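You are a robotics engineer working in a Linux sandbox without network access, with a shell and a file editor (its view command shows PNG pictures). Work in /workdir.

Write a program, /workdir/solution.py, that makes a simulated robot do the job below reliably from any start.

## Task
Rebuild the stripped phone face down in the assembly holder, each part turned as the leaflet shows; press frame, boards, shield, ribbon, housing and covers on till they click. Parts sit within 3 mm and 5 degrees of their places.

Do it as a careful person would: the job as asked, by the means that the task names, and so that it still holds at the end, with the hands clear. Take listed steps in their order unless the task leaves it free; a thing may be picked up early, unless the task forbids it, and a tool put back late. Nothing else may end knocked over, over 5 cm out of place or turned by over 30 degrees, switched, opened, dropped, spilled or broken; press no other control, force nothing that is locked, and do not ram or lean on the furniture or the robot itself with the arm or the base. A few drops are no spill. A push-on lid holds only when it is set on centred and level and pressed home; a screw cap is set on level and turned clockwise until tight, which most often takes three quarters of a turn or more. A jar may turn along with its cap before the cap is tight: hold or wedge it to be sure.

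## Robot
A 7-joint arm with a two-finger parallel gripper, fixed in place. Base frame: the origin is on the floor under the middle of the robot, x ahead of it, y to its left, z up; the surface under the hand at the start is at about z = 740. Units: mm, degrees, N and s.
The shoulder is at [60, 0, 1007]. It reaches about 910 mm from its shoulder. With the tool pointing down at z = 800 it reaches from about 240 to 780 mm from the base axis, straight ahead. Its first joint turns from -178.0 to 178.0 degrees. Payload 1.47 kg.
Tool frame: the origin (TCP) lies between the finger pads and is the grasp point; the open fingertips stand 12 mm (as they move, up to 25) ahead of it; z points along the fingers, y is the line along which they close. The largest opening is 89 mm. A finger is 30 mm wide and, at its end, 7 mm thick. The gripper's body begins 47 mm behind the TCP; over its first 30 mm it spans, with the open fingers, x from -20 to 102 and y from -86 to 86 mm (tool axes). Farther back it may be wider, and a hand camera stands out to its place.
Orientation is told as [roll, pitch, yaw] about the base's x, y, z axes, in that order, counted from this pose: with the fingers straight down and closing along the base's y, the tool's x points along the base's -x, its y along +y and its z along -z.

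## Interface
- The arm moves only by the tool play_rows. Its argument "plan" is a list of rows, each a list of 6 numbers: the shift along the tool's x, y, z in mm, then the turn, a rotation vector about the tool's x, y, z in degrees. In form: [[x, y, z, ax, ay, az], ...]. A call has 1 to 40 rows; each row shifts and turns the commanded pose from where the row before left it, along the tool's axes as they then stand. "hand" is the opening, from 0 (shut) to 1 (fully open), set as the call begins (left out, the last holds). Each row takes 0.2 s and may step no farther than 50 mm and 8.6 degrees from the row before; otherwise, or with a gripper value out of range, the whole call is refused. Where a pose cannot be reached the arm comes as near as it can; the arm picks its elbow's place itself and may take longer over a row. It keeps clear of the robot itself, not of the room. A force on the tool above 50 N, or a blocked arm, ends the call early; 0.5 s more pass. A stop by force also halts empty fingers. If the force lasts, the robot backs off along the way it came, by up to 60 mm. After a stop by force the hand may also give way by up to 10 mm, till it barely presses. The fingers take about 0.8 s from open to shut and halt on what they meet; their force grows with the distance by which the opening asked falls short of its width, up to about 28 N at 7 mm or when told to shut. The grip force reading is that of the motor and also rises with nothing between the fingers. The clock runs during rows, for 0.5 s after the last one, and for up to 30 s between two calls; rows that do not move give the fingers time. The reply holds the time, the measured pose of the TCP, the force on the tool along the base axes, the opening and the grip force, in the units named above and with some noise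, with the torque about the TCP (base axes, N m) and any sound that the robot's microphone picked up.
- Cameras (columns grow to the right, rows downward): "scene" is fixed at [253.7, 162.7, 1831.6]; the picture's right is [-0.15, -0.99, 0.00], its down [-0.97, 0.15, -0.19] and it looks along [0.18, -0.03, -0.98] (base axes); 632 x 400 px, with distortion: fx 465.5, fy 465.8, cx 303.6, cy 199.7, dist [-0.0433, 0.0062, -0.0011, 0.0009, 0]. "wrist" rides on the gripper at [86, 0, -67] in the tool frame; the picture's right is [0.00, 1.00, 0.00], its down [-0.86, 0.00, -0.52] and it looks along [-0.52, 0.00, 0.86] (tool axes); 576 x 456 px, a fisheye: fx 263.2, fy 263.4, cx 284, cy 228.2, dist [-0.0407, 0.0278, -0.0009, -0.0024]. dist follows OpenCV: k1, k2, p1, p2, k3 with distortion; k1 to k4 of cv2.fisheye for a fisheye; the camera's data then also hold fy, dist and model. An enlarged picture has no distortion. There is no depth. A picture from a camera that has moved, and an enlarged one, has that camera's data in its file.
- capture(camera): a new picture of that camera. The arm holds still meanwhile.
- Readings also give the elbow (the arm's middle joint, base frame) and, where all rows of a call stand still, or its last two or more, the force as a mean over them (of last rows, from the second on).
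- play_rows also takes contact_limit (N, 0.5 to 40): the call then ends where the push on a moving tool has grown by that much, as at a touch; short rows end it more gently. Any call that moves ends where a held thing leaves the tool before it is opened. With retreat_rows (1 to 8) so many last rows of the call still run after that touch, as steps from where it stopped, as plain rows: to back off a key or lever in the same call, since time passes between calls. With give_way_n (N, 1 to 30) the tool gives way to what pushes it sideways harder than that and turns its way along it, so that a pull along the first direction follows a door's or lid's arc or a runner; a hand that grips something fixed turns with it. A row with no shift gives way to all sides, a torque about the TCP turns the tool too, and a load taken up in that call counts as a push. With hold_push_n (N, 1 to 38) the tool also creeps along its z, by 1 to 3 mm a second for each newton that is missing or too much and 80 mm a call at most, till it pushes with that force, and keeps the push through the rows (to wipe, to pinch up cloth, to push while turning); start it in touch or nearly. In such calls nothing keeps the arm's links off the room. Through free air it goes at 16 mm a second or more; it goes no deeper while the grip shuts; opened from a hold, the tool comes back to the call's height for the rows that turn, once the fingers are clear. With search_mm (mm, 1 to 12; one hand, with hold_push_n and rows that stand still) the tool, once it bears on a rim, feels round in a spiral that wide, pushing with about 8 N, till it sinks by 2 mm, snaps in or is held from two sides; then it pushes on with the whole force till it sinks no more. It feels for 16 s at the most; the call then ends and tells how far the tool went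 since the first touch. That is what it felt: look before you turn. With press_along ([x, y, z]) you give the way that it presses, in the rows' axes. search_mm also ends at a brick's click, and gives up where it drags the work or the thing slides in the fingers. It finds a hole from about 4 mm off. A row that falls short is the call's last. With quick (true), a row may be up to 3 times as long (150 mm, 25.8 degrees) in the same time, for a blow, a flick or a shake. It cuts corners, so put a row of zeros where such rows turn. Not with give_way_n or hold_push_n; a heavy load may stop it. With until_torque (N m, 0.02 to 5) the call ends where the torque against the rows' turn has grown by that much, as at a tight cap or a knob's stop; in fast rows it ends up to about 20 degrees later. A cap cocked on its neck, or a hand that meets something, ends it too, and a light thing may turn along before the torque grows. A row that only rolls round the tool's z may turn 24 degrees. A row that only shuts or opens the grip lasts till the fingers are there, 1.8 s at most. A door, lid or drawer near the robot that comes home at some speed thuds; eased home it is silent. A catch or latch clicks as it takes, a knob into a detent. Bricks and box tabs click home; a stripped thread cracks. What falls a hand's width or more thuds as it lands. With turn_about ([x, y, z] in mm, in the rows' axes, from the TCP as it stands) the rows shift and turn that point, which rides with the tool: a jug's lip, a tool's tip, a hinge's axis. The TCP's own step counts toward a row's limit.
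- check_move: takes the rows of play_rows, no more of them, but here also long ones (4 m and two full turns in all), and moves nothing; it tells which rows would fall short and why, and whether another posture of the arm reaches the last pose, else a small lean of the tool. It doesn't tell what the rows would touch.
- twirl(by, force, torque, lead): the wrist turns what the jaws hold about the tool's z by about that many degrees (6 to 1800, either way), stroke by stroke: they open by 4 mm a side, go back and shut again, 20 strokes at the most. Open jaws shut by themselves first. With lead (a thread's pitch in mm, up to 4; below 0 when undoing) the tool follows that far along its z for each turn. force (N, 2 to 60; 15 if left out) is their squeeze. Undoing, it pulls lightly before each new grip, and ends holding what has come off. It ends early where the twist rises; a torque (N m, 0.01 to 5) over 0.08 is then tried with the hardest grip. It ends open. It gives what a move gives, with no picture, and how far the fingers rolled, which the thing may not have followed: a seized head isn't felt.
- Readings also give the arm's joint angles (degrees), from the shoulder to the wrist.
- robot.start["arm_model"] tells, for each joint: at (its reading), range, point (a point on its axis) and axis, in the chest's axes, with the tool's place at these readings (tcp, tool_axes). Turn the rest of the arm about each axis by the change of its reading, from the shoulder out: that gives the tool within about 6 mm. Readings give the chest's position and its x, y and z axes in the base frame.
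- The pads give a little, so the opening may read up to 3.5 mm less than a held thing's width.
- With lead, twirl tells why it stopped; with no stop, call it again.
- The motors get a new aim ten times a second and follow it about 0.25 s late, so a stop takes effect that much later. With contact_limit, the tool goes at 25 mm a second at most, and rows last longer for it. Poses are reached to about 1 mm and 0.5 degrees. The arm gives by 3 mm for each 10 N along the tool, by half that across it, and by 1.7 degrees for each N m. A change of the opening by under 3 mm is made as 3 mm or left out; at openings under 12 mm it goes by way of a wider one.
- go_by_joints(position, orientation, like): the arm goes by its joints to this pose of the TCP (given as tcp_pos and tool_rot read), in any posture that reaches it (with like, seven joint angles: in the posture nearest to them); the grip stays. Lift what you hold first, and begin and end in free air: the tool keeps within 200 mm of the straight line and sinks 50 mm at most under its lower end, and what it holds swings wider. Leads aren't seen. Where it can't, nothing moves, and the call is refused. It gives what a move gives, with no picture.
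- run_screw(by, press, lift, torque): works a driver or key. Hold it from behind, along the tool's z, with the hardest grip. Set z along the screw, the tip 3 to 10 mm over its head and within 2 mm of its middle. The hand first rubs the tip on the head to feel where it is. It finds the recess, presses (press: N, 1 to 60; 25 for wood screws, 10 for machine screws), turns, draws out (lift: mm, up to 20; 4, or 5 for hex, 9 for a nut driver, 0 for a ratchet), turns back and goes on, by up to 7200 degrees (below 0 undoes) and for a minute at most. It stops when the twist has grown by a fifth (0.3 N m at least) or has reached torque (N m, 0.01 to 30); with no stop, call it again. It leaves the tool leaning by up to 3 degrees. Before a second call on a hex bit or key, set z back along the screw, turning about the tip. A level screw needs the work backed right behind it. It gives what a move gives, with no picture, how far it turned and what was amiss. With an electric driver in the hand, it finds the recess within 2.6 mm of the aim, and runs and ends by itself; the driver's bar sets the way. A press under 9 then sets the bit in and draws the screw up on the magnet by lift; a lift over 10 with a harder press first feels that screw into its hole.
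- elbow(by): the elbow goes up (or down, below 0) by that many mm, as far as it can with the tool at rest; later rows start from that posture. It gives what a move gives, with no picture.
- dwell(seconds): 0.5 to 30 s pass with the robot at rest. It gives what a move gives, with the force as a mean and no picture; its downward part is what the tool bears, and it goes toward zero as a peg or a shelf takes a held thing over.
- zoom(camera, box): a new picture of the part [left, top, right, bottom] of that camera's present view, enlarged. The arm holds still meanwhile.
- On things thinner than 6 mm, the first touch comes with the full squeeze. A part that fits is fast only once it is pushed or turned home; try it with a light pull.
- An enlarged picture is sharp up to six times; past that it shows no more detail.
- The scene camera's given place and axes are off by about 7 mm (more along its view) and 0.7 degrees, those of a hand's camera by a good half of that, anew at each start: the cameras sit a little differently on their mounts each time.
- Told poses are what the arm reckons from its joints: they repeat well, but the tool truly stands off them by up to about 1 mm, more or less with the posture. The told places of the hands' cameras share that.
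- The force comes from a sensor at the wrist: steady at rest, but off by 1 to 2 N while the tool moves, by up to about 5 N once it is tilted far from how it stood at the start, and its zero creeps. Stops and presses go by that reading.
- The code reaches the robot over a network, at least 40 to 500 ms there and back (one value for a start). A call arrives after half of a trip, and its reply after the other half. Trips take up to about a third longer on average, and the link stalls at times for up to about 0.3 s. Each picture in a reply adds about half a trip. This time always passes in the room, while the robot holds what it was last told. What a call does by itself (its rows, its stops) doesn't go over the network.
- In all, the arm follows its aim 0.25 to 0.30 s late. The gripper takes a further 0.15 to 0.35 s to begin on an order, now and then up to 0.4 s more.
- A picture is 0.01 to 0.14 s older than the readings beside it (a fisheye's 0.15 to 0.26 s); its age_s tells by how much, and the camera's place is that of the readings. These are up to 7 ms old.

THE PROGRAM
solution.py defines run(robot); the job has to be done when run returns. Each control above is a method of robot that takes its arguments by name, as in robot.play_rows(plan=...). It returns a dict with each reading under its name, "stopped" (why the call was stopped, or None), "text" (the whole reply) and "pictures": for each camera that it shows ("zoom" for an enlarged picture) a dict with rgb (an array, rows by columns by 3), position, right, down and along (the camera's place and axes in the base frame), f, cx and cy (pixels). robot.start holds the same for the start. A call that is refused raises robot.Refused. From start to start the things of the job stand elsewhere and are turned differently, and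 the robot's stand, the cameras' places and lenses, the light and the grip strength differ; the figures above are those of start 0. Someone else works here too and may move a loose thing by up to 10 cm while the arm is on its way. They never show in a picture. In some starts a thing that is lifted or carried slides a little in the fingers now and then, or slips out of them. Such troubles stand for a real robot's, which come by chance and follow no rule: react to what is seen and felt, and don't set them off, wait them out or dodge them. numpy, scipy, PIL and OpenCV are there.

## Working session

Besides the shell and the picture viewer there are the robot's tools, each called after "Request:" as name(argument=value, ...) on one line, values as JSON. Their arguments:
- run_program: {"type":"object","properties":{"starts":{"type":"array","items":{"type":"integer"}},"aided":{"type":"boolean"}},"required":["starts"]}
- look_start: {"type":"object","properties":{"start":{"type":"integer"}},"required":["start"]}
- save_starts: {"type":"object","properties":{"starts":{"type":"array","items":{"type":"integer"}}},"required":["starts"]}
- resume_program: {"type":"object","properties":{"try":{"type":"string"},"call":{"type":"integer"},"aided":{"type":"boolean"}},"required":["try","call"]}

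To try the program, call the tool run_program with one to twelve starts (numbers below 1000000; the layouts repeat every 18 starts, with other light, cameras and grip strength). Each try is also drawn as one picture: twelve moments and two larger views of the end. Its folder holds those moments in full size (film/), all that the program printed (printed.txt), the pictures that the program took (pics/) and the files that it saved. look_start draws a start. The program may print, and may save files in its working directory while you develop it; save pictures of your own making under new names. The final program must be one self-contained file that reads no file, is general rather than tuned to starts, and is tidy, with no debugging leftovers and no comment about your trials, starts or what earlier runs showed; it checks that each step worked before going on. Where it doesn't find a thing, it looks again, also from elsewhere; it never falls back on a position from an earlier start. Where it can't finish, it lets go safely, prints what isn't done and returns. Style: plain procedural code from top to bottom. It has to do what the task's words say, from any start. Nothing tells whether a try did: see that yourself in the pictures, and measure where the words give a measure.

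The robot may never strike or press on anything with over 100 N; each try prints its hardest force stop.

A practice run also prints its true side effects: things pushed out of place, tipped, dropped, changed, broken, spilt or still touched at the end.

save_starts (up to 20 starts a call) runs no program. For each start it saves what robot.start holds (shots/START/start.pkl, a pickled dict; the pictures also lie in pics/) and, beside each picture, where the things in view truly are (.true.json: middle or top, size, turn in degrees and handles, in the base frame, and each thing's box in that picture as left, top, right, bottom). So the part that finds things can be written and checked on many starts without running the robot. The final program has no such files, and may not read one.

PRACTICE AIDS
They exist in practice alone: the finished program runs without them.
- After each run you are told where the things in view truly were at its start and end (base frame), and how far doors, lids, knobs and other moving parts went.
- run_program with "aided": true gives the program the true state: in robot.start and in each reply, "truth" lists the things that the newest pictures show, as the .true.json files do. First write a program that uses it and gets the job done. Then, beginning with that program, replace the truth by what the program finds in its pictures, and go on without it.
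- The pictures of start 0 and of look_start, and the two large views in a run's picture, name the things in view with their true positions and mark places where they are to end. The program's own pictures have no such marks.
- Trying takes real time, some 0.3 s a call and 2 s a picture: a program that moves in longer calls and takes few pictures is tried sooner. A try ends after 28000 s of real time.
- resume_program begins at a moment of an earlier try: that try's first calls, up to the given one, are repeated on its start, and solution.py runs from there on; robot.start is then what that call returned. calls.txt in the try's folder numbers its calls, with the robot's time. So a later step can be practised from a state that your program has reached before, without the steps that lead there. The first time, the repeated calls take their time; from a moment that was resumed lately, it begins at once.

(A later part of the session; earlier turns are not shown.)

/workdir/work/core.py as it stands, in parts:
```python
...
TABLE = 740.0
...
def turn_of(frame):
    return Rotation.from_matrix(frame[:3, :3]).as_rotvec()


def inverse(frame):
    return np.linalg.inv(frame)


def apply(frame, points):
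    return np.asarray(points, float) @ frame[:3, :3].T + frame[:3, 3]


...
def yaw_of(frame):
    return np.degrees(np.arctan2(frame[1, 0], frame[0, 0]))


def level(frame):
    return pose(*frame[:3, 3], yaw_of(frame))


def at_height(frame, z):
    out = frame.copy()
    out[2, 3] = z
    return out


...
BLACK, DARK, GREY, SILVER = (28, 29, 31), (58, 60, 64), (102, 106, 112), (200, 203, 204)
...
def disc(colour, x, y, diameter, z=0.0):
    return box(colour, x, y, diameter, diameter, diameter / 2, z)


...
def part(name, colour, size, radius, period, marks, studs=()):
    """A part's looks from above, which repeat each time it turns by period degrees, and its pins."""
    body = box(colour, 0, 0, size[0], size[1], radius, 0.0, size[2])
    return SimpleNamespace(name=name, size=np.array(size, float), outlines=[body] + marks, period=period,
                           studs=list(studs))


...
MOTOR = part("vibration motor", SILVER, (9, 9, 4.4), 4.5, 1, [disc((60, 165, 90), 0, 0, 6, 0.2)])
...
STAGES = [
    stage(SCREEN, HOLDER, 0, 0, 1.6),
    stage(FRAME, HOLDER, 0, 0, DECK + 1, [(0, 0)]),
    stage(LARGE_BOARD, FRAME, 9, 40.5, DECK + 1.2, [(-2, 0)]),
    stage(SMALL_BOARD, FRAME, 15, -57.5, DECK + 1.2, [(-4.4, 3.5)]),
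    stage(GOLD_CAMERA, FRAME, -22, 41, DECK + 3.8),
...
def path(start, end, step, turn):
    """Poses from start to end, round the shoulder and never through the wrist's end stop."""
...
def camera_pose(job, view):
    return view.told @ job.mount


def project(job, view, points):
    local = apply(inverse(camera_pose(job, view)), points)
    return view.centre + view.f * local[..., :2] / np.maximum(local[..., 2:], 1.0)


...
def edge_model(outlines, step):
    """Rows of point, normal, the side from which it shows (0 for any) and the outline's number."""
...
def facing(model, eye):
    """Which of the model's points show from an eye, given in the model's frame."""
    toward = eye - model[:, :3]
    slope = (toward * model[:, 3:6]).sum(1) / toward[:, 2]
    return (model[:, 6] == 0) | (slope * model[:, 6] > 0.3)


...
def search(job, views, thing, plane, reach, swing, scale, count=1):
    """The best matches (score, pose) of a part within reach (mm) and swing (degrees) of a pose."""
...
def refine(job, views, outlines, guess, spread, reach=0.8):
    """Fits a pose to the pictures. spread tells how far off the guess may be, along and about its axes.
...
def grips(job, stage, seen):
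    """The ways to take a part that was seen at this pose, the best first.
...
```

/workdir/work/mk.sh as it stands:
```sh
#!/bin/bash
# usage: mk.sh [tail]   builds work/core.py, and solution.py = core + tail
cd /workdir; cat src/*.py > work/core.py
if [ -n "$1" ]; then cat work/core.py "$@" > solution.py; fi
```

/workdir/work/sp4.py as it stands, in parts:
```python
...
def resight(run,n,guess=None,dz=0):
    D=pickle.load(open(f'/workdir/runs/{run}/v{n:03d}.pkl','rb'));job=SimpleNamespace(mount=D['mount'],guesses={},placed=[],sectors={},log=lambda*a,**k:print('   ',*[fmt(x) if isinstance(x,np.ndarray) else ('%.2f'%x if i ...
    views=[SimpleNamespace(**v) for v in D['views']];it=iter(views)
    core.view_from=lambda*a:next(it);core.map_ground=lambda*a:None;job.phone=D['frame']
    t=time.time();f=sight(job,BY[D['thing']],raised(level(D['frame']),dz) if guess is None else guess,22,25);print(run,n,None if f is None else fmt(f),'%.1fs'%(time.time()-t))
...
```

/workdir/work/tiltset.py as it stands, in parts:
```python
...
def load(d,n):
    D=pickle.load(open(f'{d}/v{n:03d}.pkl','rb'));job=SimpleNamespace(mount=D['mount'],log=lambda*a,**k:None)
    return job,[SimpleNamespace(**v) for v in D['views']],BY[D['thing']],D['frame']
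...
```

```bash
cd /workdir/work; python3 -c "
import cv2
for n in ('leaf','leafA','leafB','leafC'): print(n,cv2.imread(n+'.png').shape)"
```

```text
leaf (1500, 2100, 3)
leafA (1000, 1250, 3)
leafB (1000, 1250, 3)
leafC (550, 2100, 3)
```

View /workdir/work/leafB.png

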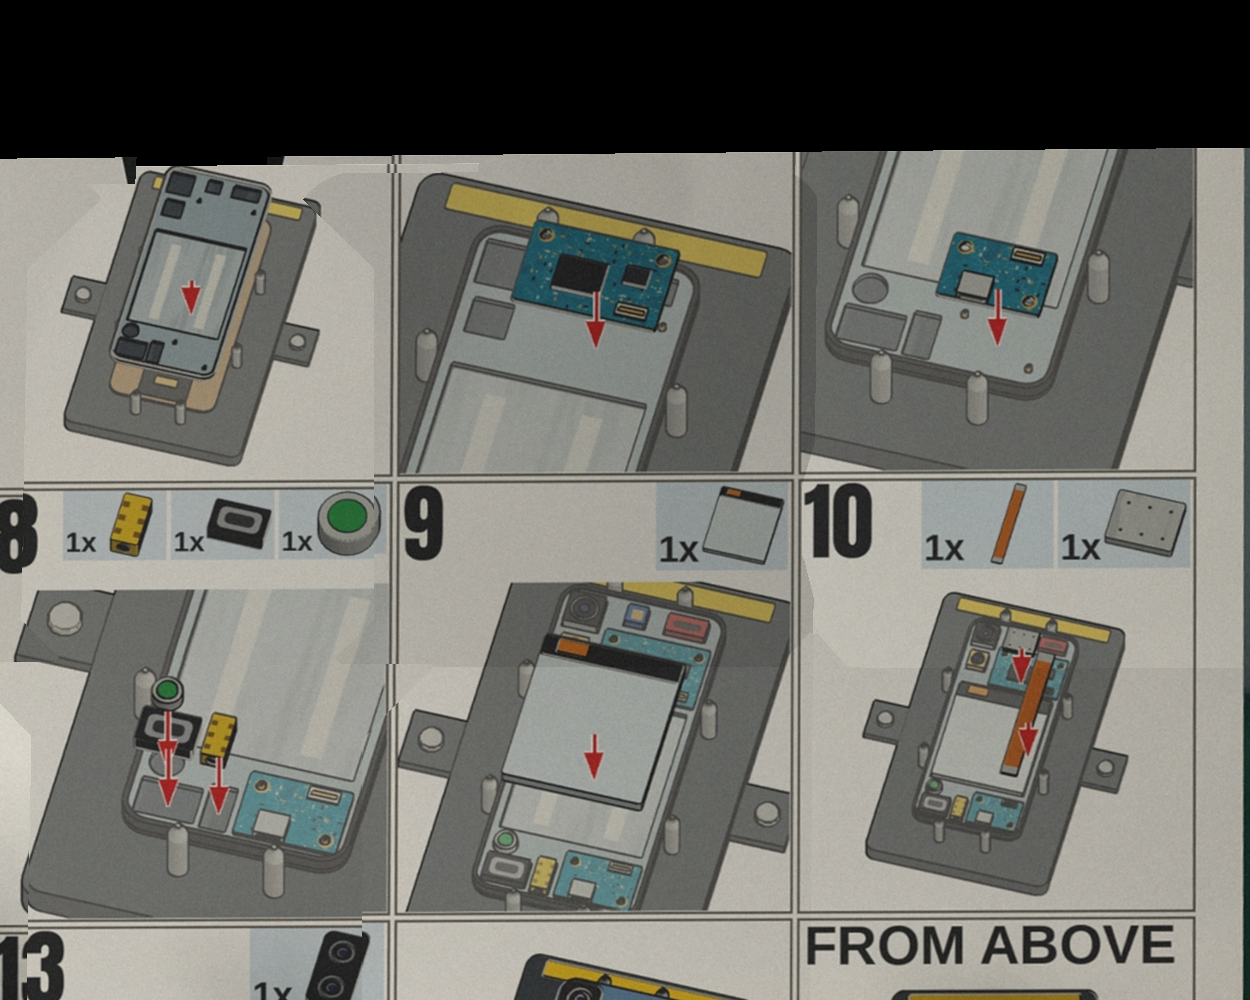

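```bash
cd /workdir; cat > work/hx.py <<'E'
import glob,re,sys,numpy as np,collections
R=collections.defaultdict(list)
for d in sorted(sum((glob.glob('/workdir/runs/%s_*'%r) for r in sys.argv[1:]),[])):
    L=open(d+'/log.txt').read().split('\n');H={};P={}
    for l in L:
        m=re.search(r' grip \((\S+) (\S+) (\S+) \| (\S+) \| (\S+)',l)
        if m: g=list(map(float,m.groups()))
        m=re.search(r' held ([a-z ]+) (\S+) (\S+) \((\S+) (\S+) (\S+) \| (\S+) \| (\S+) (\S+)\)',l)
        if m and abs(g[3])<1 and abs(g[4])<1: H.setdefault(m.group(1),[]).append(list(map(float,m.groups()[1:]))+g[:3])
    if len(H)<12: continue
    mid=np.median([v[1][2] for v in H.values() if len(v)>1]);my=np.median([v[1][3]+v[1][9] for v in H.values() if len(v)>1])
    for n,v in H.items():
        if len(v)>1: a=v[1];R[n].append([a[2]-mid,a[3]+a[9]-my,a[3]-v[0][3],a[4]-v[0][4],a[6],a[7],max(a[:2])])
for n,v in R.items():
    v=np.array(v);print('%-16s'%n,len(v),'  '.join('%s %5.2f+-%.2f'%(k,np.median(v[:,i]),1.48*np.median(abs(v[:,i]-np.median(v[:,i])))) for i,k in enumerate(['x','y','dy','dz','p','r','sh'])))
E
python3 work/hx.py 040 041 042 044
cat > work/ord.py <<'E'
import sys,pickle,itertools;sys.path.insert(0,'/workdir/work')
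from core import *
import core
d=pickle.load(open('/workdir/runs/044_start79/job_small_board.pkl','rb'))
job=SimpleNamespace(**d);job.log=lambda*a,**k:None
S={s.part.name:s for s in STAGES}
base=[s for s in STAGES[:8]]
for perm in itertools.permutations(['vibration motor','loudspeaker','headphone jack']):
    job.placed=list(base);job.pedestals=[];out=[]
    for n in perm:
        s=S[n];fr=at_height(level(job.guesses[n][0]),TABLE+13+s.part.size[2]);job.ground=(fr,np.ones((261,261),bool));job.failed_grips=[]
        g=grips(job,s,fr)[0];out.append('%s turn %d shift %.0f lift %.1f'%(n[:9],yaw_of(g.tips),np.hypot(*g.tips[:2,3]),g.lift));job.placed.append(s)
    print(' | '.join(out))
E
cd work; ./mk.sh; python3 ord.py
```

```text
screen           25 x  0.03+-0.02  y  0.00+-0.26  dy  0.02+-0.03  dz  0.11+-0.10  p  0.00+-0.15  r  0.20+-0.30  sh  0.99+-0.01
frame            25 x -0.04+-0.01  y  0.04+-0.24  dy  0.01+-0.01  dz  0.07+-0.12  p  0.10+-0.15  r  0.20+-0.30  sh  0.83+-0.03
large board      19 x  0.00+-0.03  y -0.07+-0.41  dy  0.03+-0.01  dz  0.02+-0.03  p -0.10+-0.30  r  0.20+-0.74  sh  1.00+-0.00
small board      25 x  0.01+-0.04  y  0.03+-0.19  dy  0.01+-0.01  dz  0.02+-0.03  p  0.00+-0.30  r  0.10+-0.59  sh  0.88+-0.03
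gold camera      23 x  0.01+-0.04  y -0.02+-0.24  dy  0.01+-0.01  dz  0.03+-0.03  p -0.30+-0.30  r  0.00+-0.59  sh  0.92+-0.09
large camera     25 x  0.02+-0.03  y  0.12+-0.18  dy  0.05+-0.04  dz  0.07+-0.04  p  0.20+-0.59  r  0.00+-0.30  sh  0.96+-0.03
ear speaker      25 x  0.01+-0.03  y  0.09+-0.44  dy  0.04+-0.06  dz  0.03+-0.07  p  0.10+-0.74  r  0.10+-0.30  sh  0.80+-0.03
selfie camera    25 x  0.00+-0.06  y  0.25+-0.30  dy  0.06+-0.07  dz  0.12+-0.10  p  0.80+-0.44  r  0.10+-0.59  sh  1.00+-0.00
vibration motor  25 x -0.01+-0.07  y -0.72+-0.33  dy -0.30+-0.10  dz -0.25+-0.09  p  1.60+-0.44  r -0.60+-1.33  sh  0.94+-0.06
loudspeaker      25 x  0.03+-0.04  y  0.09+-0.33  dy  0.01+-0.01  dz  0.02+-0.03  p -0.40+-0.30  r  0.10+-0.59  sh  0.99+-0.01
headphone jack   25 x  0.04+-0.04  y  0.07+-0.14  dy  0.02+-0.01  dz  0.03+-0.01  p -0.10+-0.44  r -0.10+-0.59  sh  0.98+-0.01
battery          24 x -0.01+-0.03  y  0.01+-0.29  dy  0.00+-0.06  dz -0.00+-0.07  p  0.00+-0.15  r  0.10+-0.22  sh  1.00+-0.00
shield           25 x  0.00+-0.03  y -0.04+-0.23  dy  0.00+-0.01  dz  0.02+-0.03  p  0.00+-0.30  r  0.00+-1.04  sh  1.00+-0.00
ribbon           24 x -0.00+-0.01  y  0.11+-0.41  dy  0.04+-0.04  dz  0.07+-0.07  p  0.05+-0.44  r -0.45+-0.37  sh  0.99+-0.01
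housing          24 x -0.04+-0.03  y -0.01+-0.29  dy  0.01+-0.01  dz  0.07+-0.16  p -0.10+-0.15  r  0.05+-0.67  sh  0.86+-0.03
back plate       24 x -0.07+-0.04  y -0.05+-0.58  dy  0.01+-0.01  dz  0.05+-0.14  p  0.00+-0.15  r -0.45+-0.74  sh  0.92+-0.04
lens cover       24 x  0.01+-0.02  y -0.28+-0.31  dy  0.00+-0.01  dz  0.00+-0.02  p  0.05+-0.22  r -0.30+-0.59  sh  0.99+-0.01
vibration turn 0 shift 0 lift 5.3 | loudspeak turn 0 shift 8 lift 5.0 | headphone turn 0 shift 7 lift 7.5
vibration turn 0 shift 0 lift 5.3 | headphone turn 0 shift 7 lift 7.5 | loudspeak turn 0 shift 8 lift 7.3
loudspeak turn 0 shift 8 lift 5.0 | vibration turn 0 shift 0 lift 7.5 | headphone turn 0 shift 7 lift 7.5
loudspeak turn 0 shift 8 lift 5.0 | headphone turn 0 shift 7 lift 7.5 | vibration turn 0 shift 0 lift 7.5
headphone turn 0 shift 7 lift 7.5 | vibration turn 0 shift 0 lift 5.3 | loudspeak turn 0 shift 8 lift 7.3
headphone turn 0 shift 7 lift 7.5 | loudspeak turn 0 shift 8 lift 7.3 | vibration turn 0 shift 0 lift 7.5
```

```bash
cd /workdir/work; cat sv.py | head -30; grep -h "vibration motor" ../runs/044_start79/log.txt ../runs/044_start82/log.txt | grep "#" | cut -c1-130
```

```text
"""usage: sv.py RUN n1 n2 ... : overlays of logged views"""
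import sys;sys.path.insert(0,'/workdir/work')
from dbg import *
run=sys.argv[1];ims=[];size=420
for a in sys.argv[2:]:
    if a.startswith('s='): size=int(a[2:]);continue
    raw=a.endswith('r');a=a.rstrip('r')
    d=pickle.load(open(glob.glob(f'/workdir/runs/{run}/v{int(a):03d}.pkl')[0],'rb'));job=SimpleNamespace(mount=d['mount'])
    for v in d['views']:
        ims.append(label(overlay(job,SimpleNamespace(**v),BY[d['thing']].outlines,None if raw else d['frame'],size,crop=False),f"#{a} {d['what']} {d['thing']}"))
sheet(ims,min(len(ims),max(1,1300//size)))
 293   718 sight vibration motor 0.76 0.96 (462.27 176.83 758.83 | -91.09 | -0.2 -0.0) #40
 297   728 held vibration motor 0.91 0.92 (0.37 -0.24 -18.79 | 0.02 | 0.9 2.4) #41
 300   733 held vibration motor 0.82 0.82 (0.36 -0.37 -18.92 | 0.03 | 1.0 2.7) #42
 312   754 sight vibration motor 0.77 0.90 (448.40 49.60 767.08 | -86.98 | -0.1 0.0) #43
 288   755 sight vibration motor 0.80 0.98 (227.27 468.53 758.40 | -43.56 | -0.1 -0.1) #37
 292   765 held vibration motor 0.85 0.85 (0.34 0.14 -18.90 | -0.01 | 2.0 -0.6) #38
 295   770 held vibration motor 0.81 0.81 (0.31 -0.18 -19.21 | -0.01 | 1.9 -0.5) #39
 306   792 sight vibration motor 0.72 0.87 (316.78 387.45 767.11 | -49.64 | 3.9 -9.4) #40
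 314   819 sight vibration motor 0.78 0.86 (316.50 387.19 767.08 | -33.01 | -1.1 -11.1) #41
 322   842 sight vibration motor 0.63 0.83 (316.19 388.00 766.72 | -39.29 | -0.1 0.1) #42
```

```bash
cd /workdir/work; cat > mo.py <<'E'
from dbg import *
ims=[]
for run,n in (('044_start79',42),('044_start82',39),('044_start79',40),('044_start82',40)):
    d=pickle.load(open(f'/workdir/runs/{run}/v{n:03d}.pkl','rb'));job=SimpleNamespace(mount=d['mount'])
    for v in d['views'][:2]:
        v=SimpleNamespace(**v);c=project(job,v,d['frame'][:3,3]);k=v.f/np.linalg.norm(camera_pose(job,v)[:3,3]-d['frame'][:3,3]);h=8*k;S=320
        M=np.array([[S/2/h,0,S/2-c[0]*S/2/h],[0,S/2/h,S/2-c[1]*S/2/h]])
        im=cv2.warpAffine(v.rgb,M,(S,S),flags=cv2.INTER_CUBIC);im=(255*np.clip(im/np.percentile(im,97),0,1)**.7).astype(np.uint8)[...,::-1].copy()
        raw=im.copy();m=edge_model(MOTOR.outlines,.6);m=m[facing(m,apply(inverse(d['frame']),camera_pose(job,v)[:3,3]))]
        for p in project(job,v,apply(d['frame'],m[:,:3])): cv2.circle(im,tuple((M@np.r_[p,1]).round().astype(int).tolist()),1,(0,0,255),-1)
        ims+=[raw,im]
cv2.imwrite('t.png',np.vstack([np.hstack(ims[i:i+4]) for i in range(0,12,4)]))
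E
python3 mo.py
```

```text
(no output)
```

View /workdir/work/t.png

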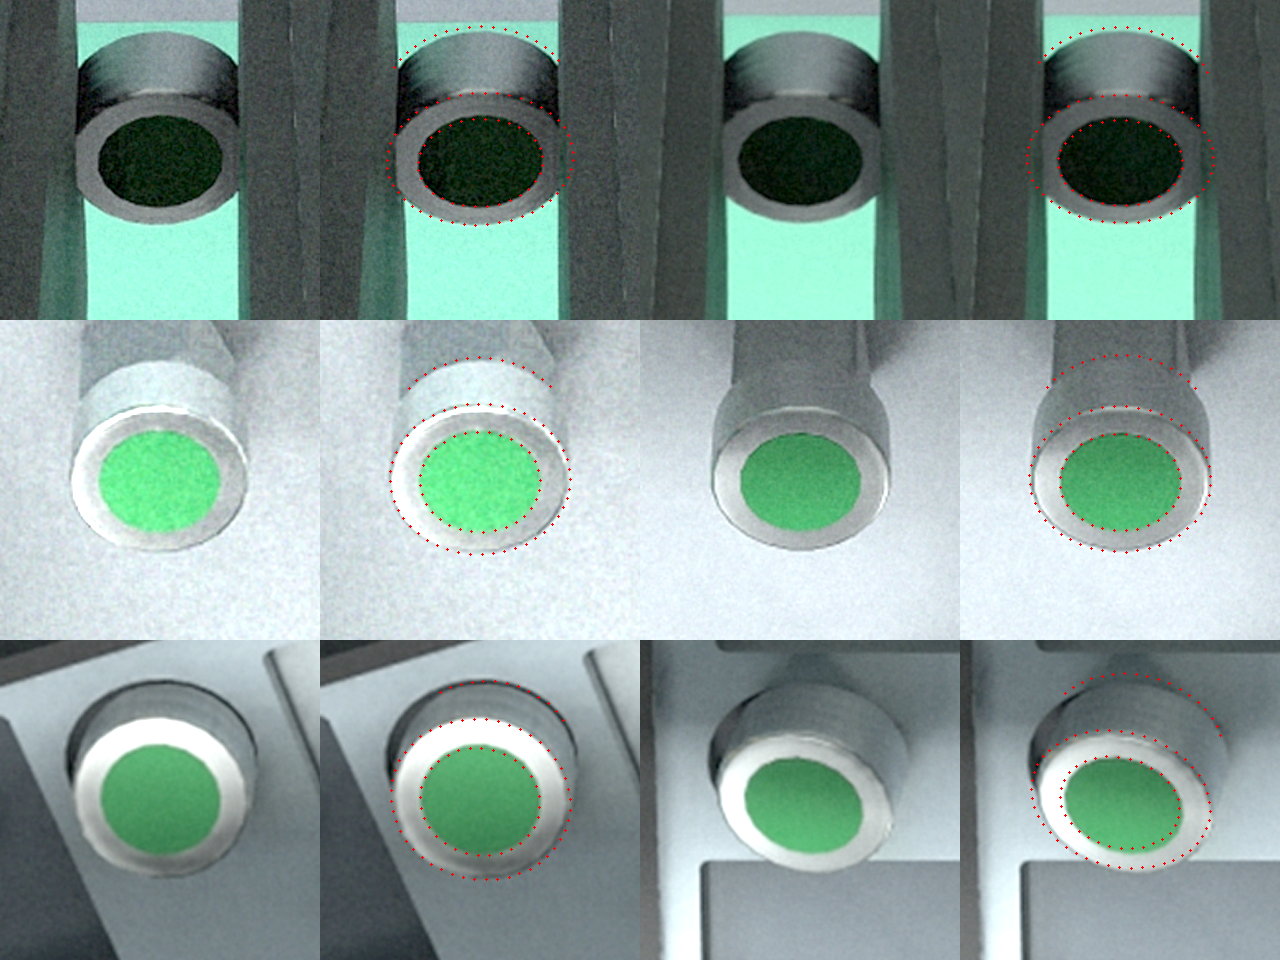

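```bash
cd /workdir/work; cat > mf.py <<'E'
from dbg import *
import re
from multiprocessing import Pool
C=[]
for d in sorted(glob.glob('/workdir/runs/04[124]_*')):
    L=[l for l in open(d+'/log.txt').read().split('\n') if 'vibration motor' in l and '#' in l]
    if len(L)>3 and ' sight ' in L[0] and ' held ' in L[1] and ' held ' in L[2]:
        C.append([pickle.load(open(d+'/v%03d.pkl'%int(l.split('#')[1]),'rb')) for l in L[:4]])
def one(p):
    D,h,g,gz=p
    th=part('m',SILVER,(D,D,h),D/2,1,[disc((60,165,90),0,0,g,gz)]);out=[]
    for S,H1,H2,E in C:
        job=SimpleNamespace(mount=S['mount']);V=lambda d:[SimpleNamespace(**v) for v in d['views']]
        f,s=refine(job,V(S),th.outlines,level(S['frame']),(3,3,3,.2,.2,5))
        e,se=refine(job,V(E),th.outlines,E['frame'],(3,3,3,.2,.2,5))
        v=V(H1)[0];st=H1['frame'].copy();st[:3,:3]=level(v.hand)[:3,:3];st[2,3]=f[2,3]
        a,sa=refine(job,[v],th.outlines,st,(1,3,.05,1.5,1.5,.3))
        b,sb=refine(job,[v],th.outlines,a,(3,3,3,.1,.1,.3))
        w=V(H2)[0];c,sc=refine(job,[w],th.outlines,w.hand@inverse(v.hand)@a,(1,.05,3,1.5,1.5,.3))
        A=inverse(v.hand)@a;Cc=inverse(w.hand)@c
        out.append([s,se,sa,f[2,3]-S['frame'][2,3],(inverse(level(v.hand))@a-inverse(level(v.hand))@f)[1,3],b[2,3]-a[2,3],Cc[1,3]-A[1,3],np.degrees(turn_of(inverse(level(A))@A))[0]])
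    o=np.array(out);return p,np.median(o,0).round(2),o[:,4].std().round(2)
if __name__=='__main__':
    print(len(C),'share sight/seat/held, dz sight, y held-sight, free dz, dy, pitch')
    P=[(9,4.4,6,.2)]+[(D,h,g,gz) for D in (8.8,8.6) for h in (4.0,4.3) for g,gz in ((6,.2),(6,.05),(5.85,.1))]
    with Pool(2) as pool:
        for r in pool.imap(one,P): print(*r)
E
python3 mf.py
```

```text
26 share sight/seat/held, dz sight, y held-sight, free dz, dy, pitch
(9, 4.4, 6, 0.2) [ 0.94  0.88  0.92  0.   -0.28 -1.59 -0.04  1.66] 0.31
(8.8, 4.0, 6, 0.2) [ 0.96  0.93  0.99 -0.03 -0.18  0.87  0.04 -0.08] 0.29
(8.8, 4.0, 6, 0.05) [ 0.95  0.94  0.99  0.04 -0.18  1.22  0.04  0.64] 0.31
(8.8, 4.0, 5.85, 0.1) [ 0.94  0.92  0.99  0.02 -0.15  1.45  0.05 -0.  ] 0.3
(8.8, 4.3, 6, 0.2) [ 0.96  0.92  1.    0.02 -0.25 -0.39 -0.04  0.34] 0.29
(8.8, 4.3, 6, 0.05) [ 0.97  0.93  1.    0.08 -0.22 -0.13 -0.02  0.64] 0.29
(8.8, 4.3, 5.85, 0.1) [ 0.96  0.91  1.    0.07 -0.19 -0.11 -0.02  0.18] 0.29
(8.6, 4.0, 6, 0.2) [ 0.91  0.93  0.91 -0.03 -0.2   1.44  0.04 -0.85] 0.31
(8.6, 4.0, 6, 0.05) [ 0.88  0.93  0.85  0.1  -0.21  1.39  0.04 -0.45] 0.32
(8.6, 4.0, 5.85, 0.1) [ 0.88  0.92  0.85  0.08 -0.14  2.03  0.05 -1.03] 0.32
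(8.6, 4.3, 6, 0.2) [ 0.96  0.93  0.99  0.01 -0.19  0.24  0.01 -0.77] 0.29
(8.6, 4.3, 6, 0.05) [ 0.96  0.94  0.99  0.12 -0.17  0.57  0.04 -0.39] 0.29
(8.6, 4.3, 5.85, 0.1) [ 0.96  0.92  0.99  0.11 -0.13  0.67  0.04 -0.94] 0.29
```

```bash
cd /workdir; wc -l src/*.py; cat src/b_parts.py
```

```text
   29 src/a_head.py
   80 src/a_math.py
  102 src/b_parts.py
  144 src/c_geo.py
  301 src/d_vision.py
  204 src/e_survey.py
  775 src/f_handle.py
   39 src/g_run.py
 1674 total


# ---------------------------------------------------------------- the parts

BLACK, DARK, GREY, SILVER = (28, 29, 31), (58, 60, 64), (102, 106, 112), (200, 203, 204)
GOLD, ORANGE, TEAL, BLUE = (210, 170, 85), (225, 130, 45), (50, 150, 178), (38, 58, 140)


def box(colour, x, y, width, length, radius=0.0, z=0.0, wall=0.0):
    """A rounded outline at height z, with a wall down from it outside (> 0) or inside (< 0)."""
    return SimpleNamespace(colour=colour, middle=np.array([x, y], float), radius=radius, z=z, wall=wall,
                           half=np.array([width, length]) / 2)


def disc(colour, x, y, diameter, z=0.0):
    return box(colour, x, y, diameter, diameter, diameter / 2, z)


def lens(y, ring, glass, pupil):
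    return [disc(GREY, 0, y, ring, 0.1), disc(BLACK, 0, y, glass, 0.15), disc(BLUE, 0, y, pupil, 0.2)]


def part(name, colour, size, radius, period, marks, studs=()):
    """A part's looks from above, which repeat each time it turns by period degrees, and its pins."""
    body = box(colour, 0, 0, size[0], size[1], radius, 0.0, size[2])
    return SimpleNamespace(name=name, size=np.array(size, float), outlines=[body] + marks, period=period,
                           studs=list(studs))


HOLDER = part("assembly holder", DARK, (110, 184, 10), 6, 360, [
    box((230, 190, 40), 0, 85.4, 92, 9, 0, 0.1), box((90, 108, 126), 0, 0, 52, 130, 4, PAD_HEIGHT)], [
    box(DARK, 65.5, 0, 22, 23), box(DARK, -65.5, 0, 22, 23)] + [
    disc(GREY, x * side, y * end, 8, 22.5) for x, y in ((36.3, 27), (14, 74.3)) for side in (-1, 1) for end in (-1, 1)])
SCREEN = part("screen", DARK, (66, 142, 1.6), 8, 360, [
    box(GOLD, 0, -3, 60, 126, 3, 0.2), box(DARK, 0, -56, 30, 24, 1, 0.2), box(GOLD, 0, -56, 14, 6, 0, 0.3),
    disc(BLUE, -2, 64, 6, 0.2)])
POCKETS = [(-22, 59, 14.8, 14.8), (-22, 41, 11.8, 11.8), (-2, 62, 8.8, 8.8), (18, 62, 16.8, 8.8),
           (-20.5, -61.5, 17.8, 11.8), (-6, -60.5, 7.8, 14.8)]
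FRAME = part("frame", DARK, (66, 142, 4.3), 8, 360, [
    box(SILVER, 0, 0, 63, 139, 6.5, 0, -1), box(SILVER, 0, -9, 56.8, 66.8, 0.5, -1, -2),
    box(SILVER, 9, 40.5, 42.7, 27.7, 1.2, -1), box(SILVER, 15, -57.5, 30.7, 21.7, 1.2, -1),
    disc(DARK, -24, -49.2, 9.75, -1)] + [box(DARK, *pocket, 0.5, -1) for pocket in POCKETS], [
    disc(GOLD, x, y, 3, 1.3) for x, y in ((-8, 50), (26, 50), (4, -51), (26, -64))])
LARGE_BOARD = part("large board", TEAL, (42, 27, 1.2), 1, 360, [
    disc(GOLD, -17, 9.5, 4.6), disc(GOLD, 17, 9.5, 4.6), box(DARK, -4, -2, 14, 11, 0, 1.0, 1.0),
    box(DARK, 11.5, 2, 7, 6, 0, 0.75), box(SILVER, 13, -9.5, 9, 4, 0, 0.55)])
SMALL_BOARD = part("small board", TEAL, (30, 21, 1.2), 1, 360, [
    disc(GOLD, -11, 6.5, 4.6), disc(GOLD, 11, -6.5, 4.6), box(SILVER, 7, 7.5, 9, 4, 0, 0.55),
    box(SILVER, -4.4, -7, 8.4, 6.8, 0, 2.7)])
GOLD_CAMERA = part("gold camera", GOLD, (11, 11, 5.6), 0.5, 90, lens(0, 7.7, 5.8, 2.6))
LARGE_CAMERA = part("large camera", DARK, (14, 14, 5.8), 0.5, 90, lens(0, 11.2, 8.56, 3.75))
EAR_SPEAKER = part("ear speaker", (170, 50, 47), (16, 8, 4.6), 0.5, 180, [box(DARK, 0, 0, 11, 3, 1.5, 0.2)])
SELFIE_CAMERA = part("selfie camera", BLUE, (8, 8, 5), 0.5, 90, [box(GOLD, 0, 0, 4.5, 4.5, 0, 0.2)])
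JACK = part("headphone jack", (205, 175, 40), (7, 14, 5.3), 0.5, 180, [
    box((130, 95, 30), x, y, 1.65, 1.65, 0, 0.1) for x in (-2.42, 2.42) for y in (-4, 0, 4)])
LOUDSPEAKER = part("loudspeaker", DARK, (17, 11, 5), 0.5, 180, [
    box(SILVER, 0, 0, 13.1, 7.6, 2.2, 0.2), box(DARK, 0, 0, 9, 4, 1.7, 0.2)])
MOTOR = part("vibration motor", SILVER, (9, 9, 4.4), 4.5, 1, [disc((60, 165, 90), 0, 0, 6, 0.2)])
BATTERY = part("battery", SILVER, (56, 66, 4.9), 1.5, 360, [
    box(DARK, 0, 28, 55, 9, 1, 0.1), box(ORANGE, -16, 29.2, 12, 6.5, 0, 0.2)])
SHIELD = part("shield", SILVER, (19, 16, 2.9), 1, 180, [
    disc(DARK, x, y, 0.85) for x in (-6, 0, 6) for y in (-4.5, 4.5)])
RIBBON = part("ribbon", SILVER, (10, 87, 1.2), 1.2, 180, [box(ORANGE, 0, 0, 10, 75)])
HOUSING = part("housing", DARK, (66, 142, 1.2), 8, 360, [
    box(None, -22, 50, 15, 33, 2.5), box(None, 0, -9.5, 60, 70, 2.5), box(DARK, 12, 48, 26.8, 22.8, 2, 0.1),
    box(DARK, 12, 48, 20.3, 16.3, 1, 0.1), box(GREY, 0, -58, 40, 9, 2, 0.1)])
BACK_PLATE = part("back plate", (97, 131, 162), (66, 142, 1), 8, 360, [box(None, -22, 50, 15, 33, 2.4, 0, -1)])
LENS_COVER = part("lens cover", BLACK, (19, 37, 2.2), 4, 180, lens(9, 11.24, 8.56, 3.75) + lens(-9, 11.24, 8.56, 3.75))


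def area(thing):
    return thing.size[0] * thing.size[1]


def stage(thing, on, x, y, top, press=()):
    """A part's place: by what it is aligned, and where its top lies over the holder's pad.

    press lists the spots at which it is pushed home. The fingertips reach depth below its top.
    """
    return SimpleNamespace(part=thing, on=on, seat=pose(x, y, top), press=press, depth=8.0 if on is HOLDER else 6.5)


DECK = 5.2
STAGES = [
    stage(SCREEN, HOLDER, 0, 0, 1.6),
    stage(FRAME, HOLDER, 0, 0, DECK + 1, [(0, 0)]),
    stage(LARGE_BOARD, FRAME, 9, 40.5, DECK + 1.2, [(-2, 0)]),
    stage(SMALL_BOARD, FRAME, 15, -57.5, DECK + 1.2, [(-4.4, 3.5)]),
    stage(GOLD_CAMERA, FRAME, -22, 41, DECK + 3.8),
    stage(LARGE_CAMERA, FRAME, -22, 59, DECK + 3.8),
    stage(EAR_SPEAKER, FRAME, 18, 62, DECK + 2.9),
    stage(SELFIE_CAMERA, FRAME, -2, 62, DECK + 3.4),
    stage(MOTOR, FRAME, -24, -49.2, DECK + 2.9),
    stage(LOUDSPEAKER, FRAME, -20.5, -61.5, DECK + 3.2),
    stage(JACK, FRAME, -6, -60.5, DECK + 3.4),
    stage(BATTERY, FRAME, 0, -9, DECK + 2.9),
    stage(SHIELD, FRAME, 5, 38.5, DECK + 4.1, [(0, 0)]),
    stage(RIBBON, FRAME, 22, -9.5, DECK + 3.8, [(1.5, 0), (1.5, 36), (1.5, -36)]),
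    stage(HOUSING, HOLDER, 0, 0, DECK + 6.1, [(0, 42), (0, -50)]),
    stage(BACK_PLATE, HOLDER, 0, 0, DECK + 7.4, [(0, 0)]),
    stage(LENS_COVER, BACK_PLATE, -22, 50, DECK + 9.7, [(0, 0), (22, -100), (36, 0)]),
]
```

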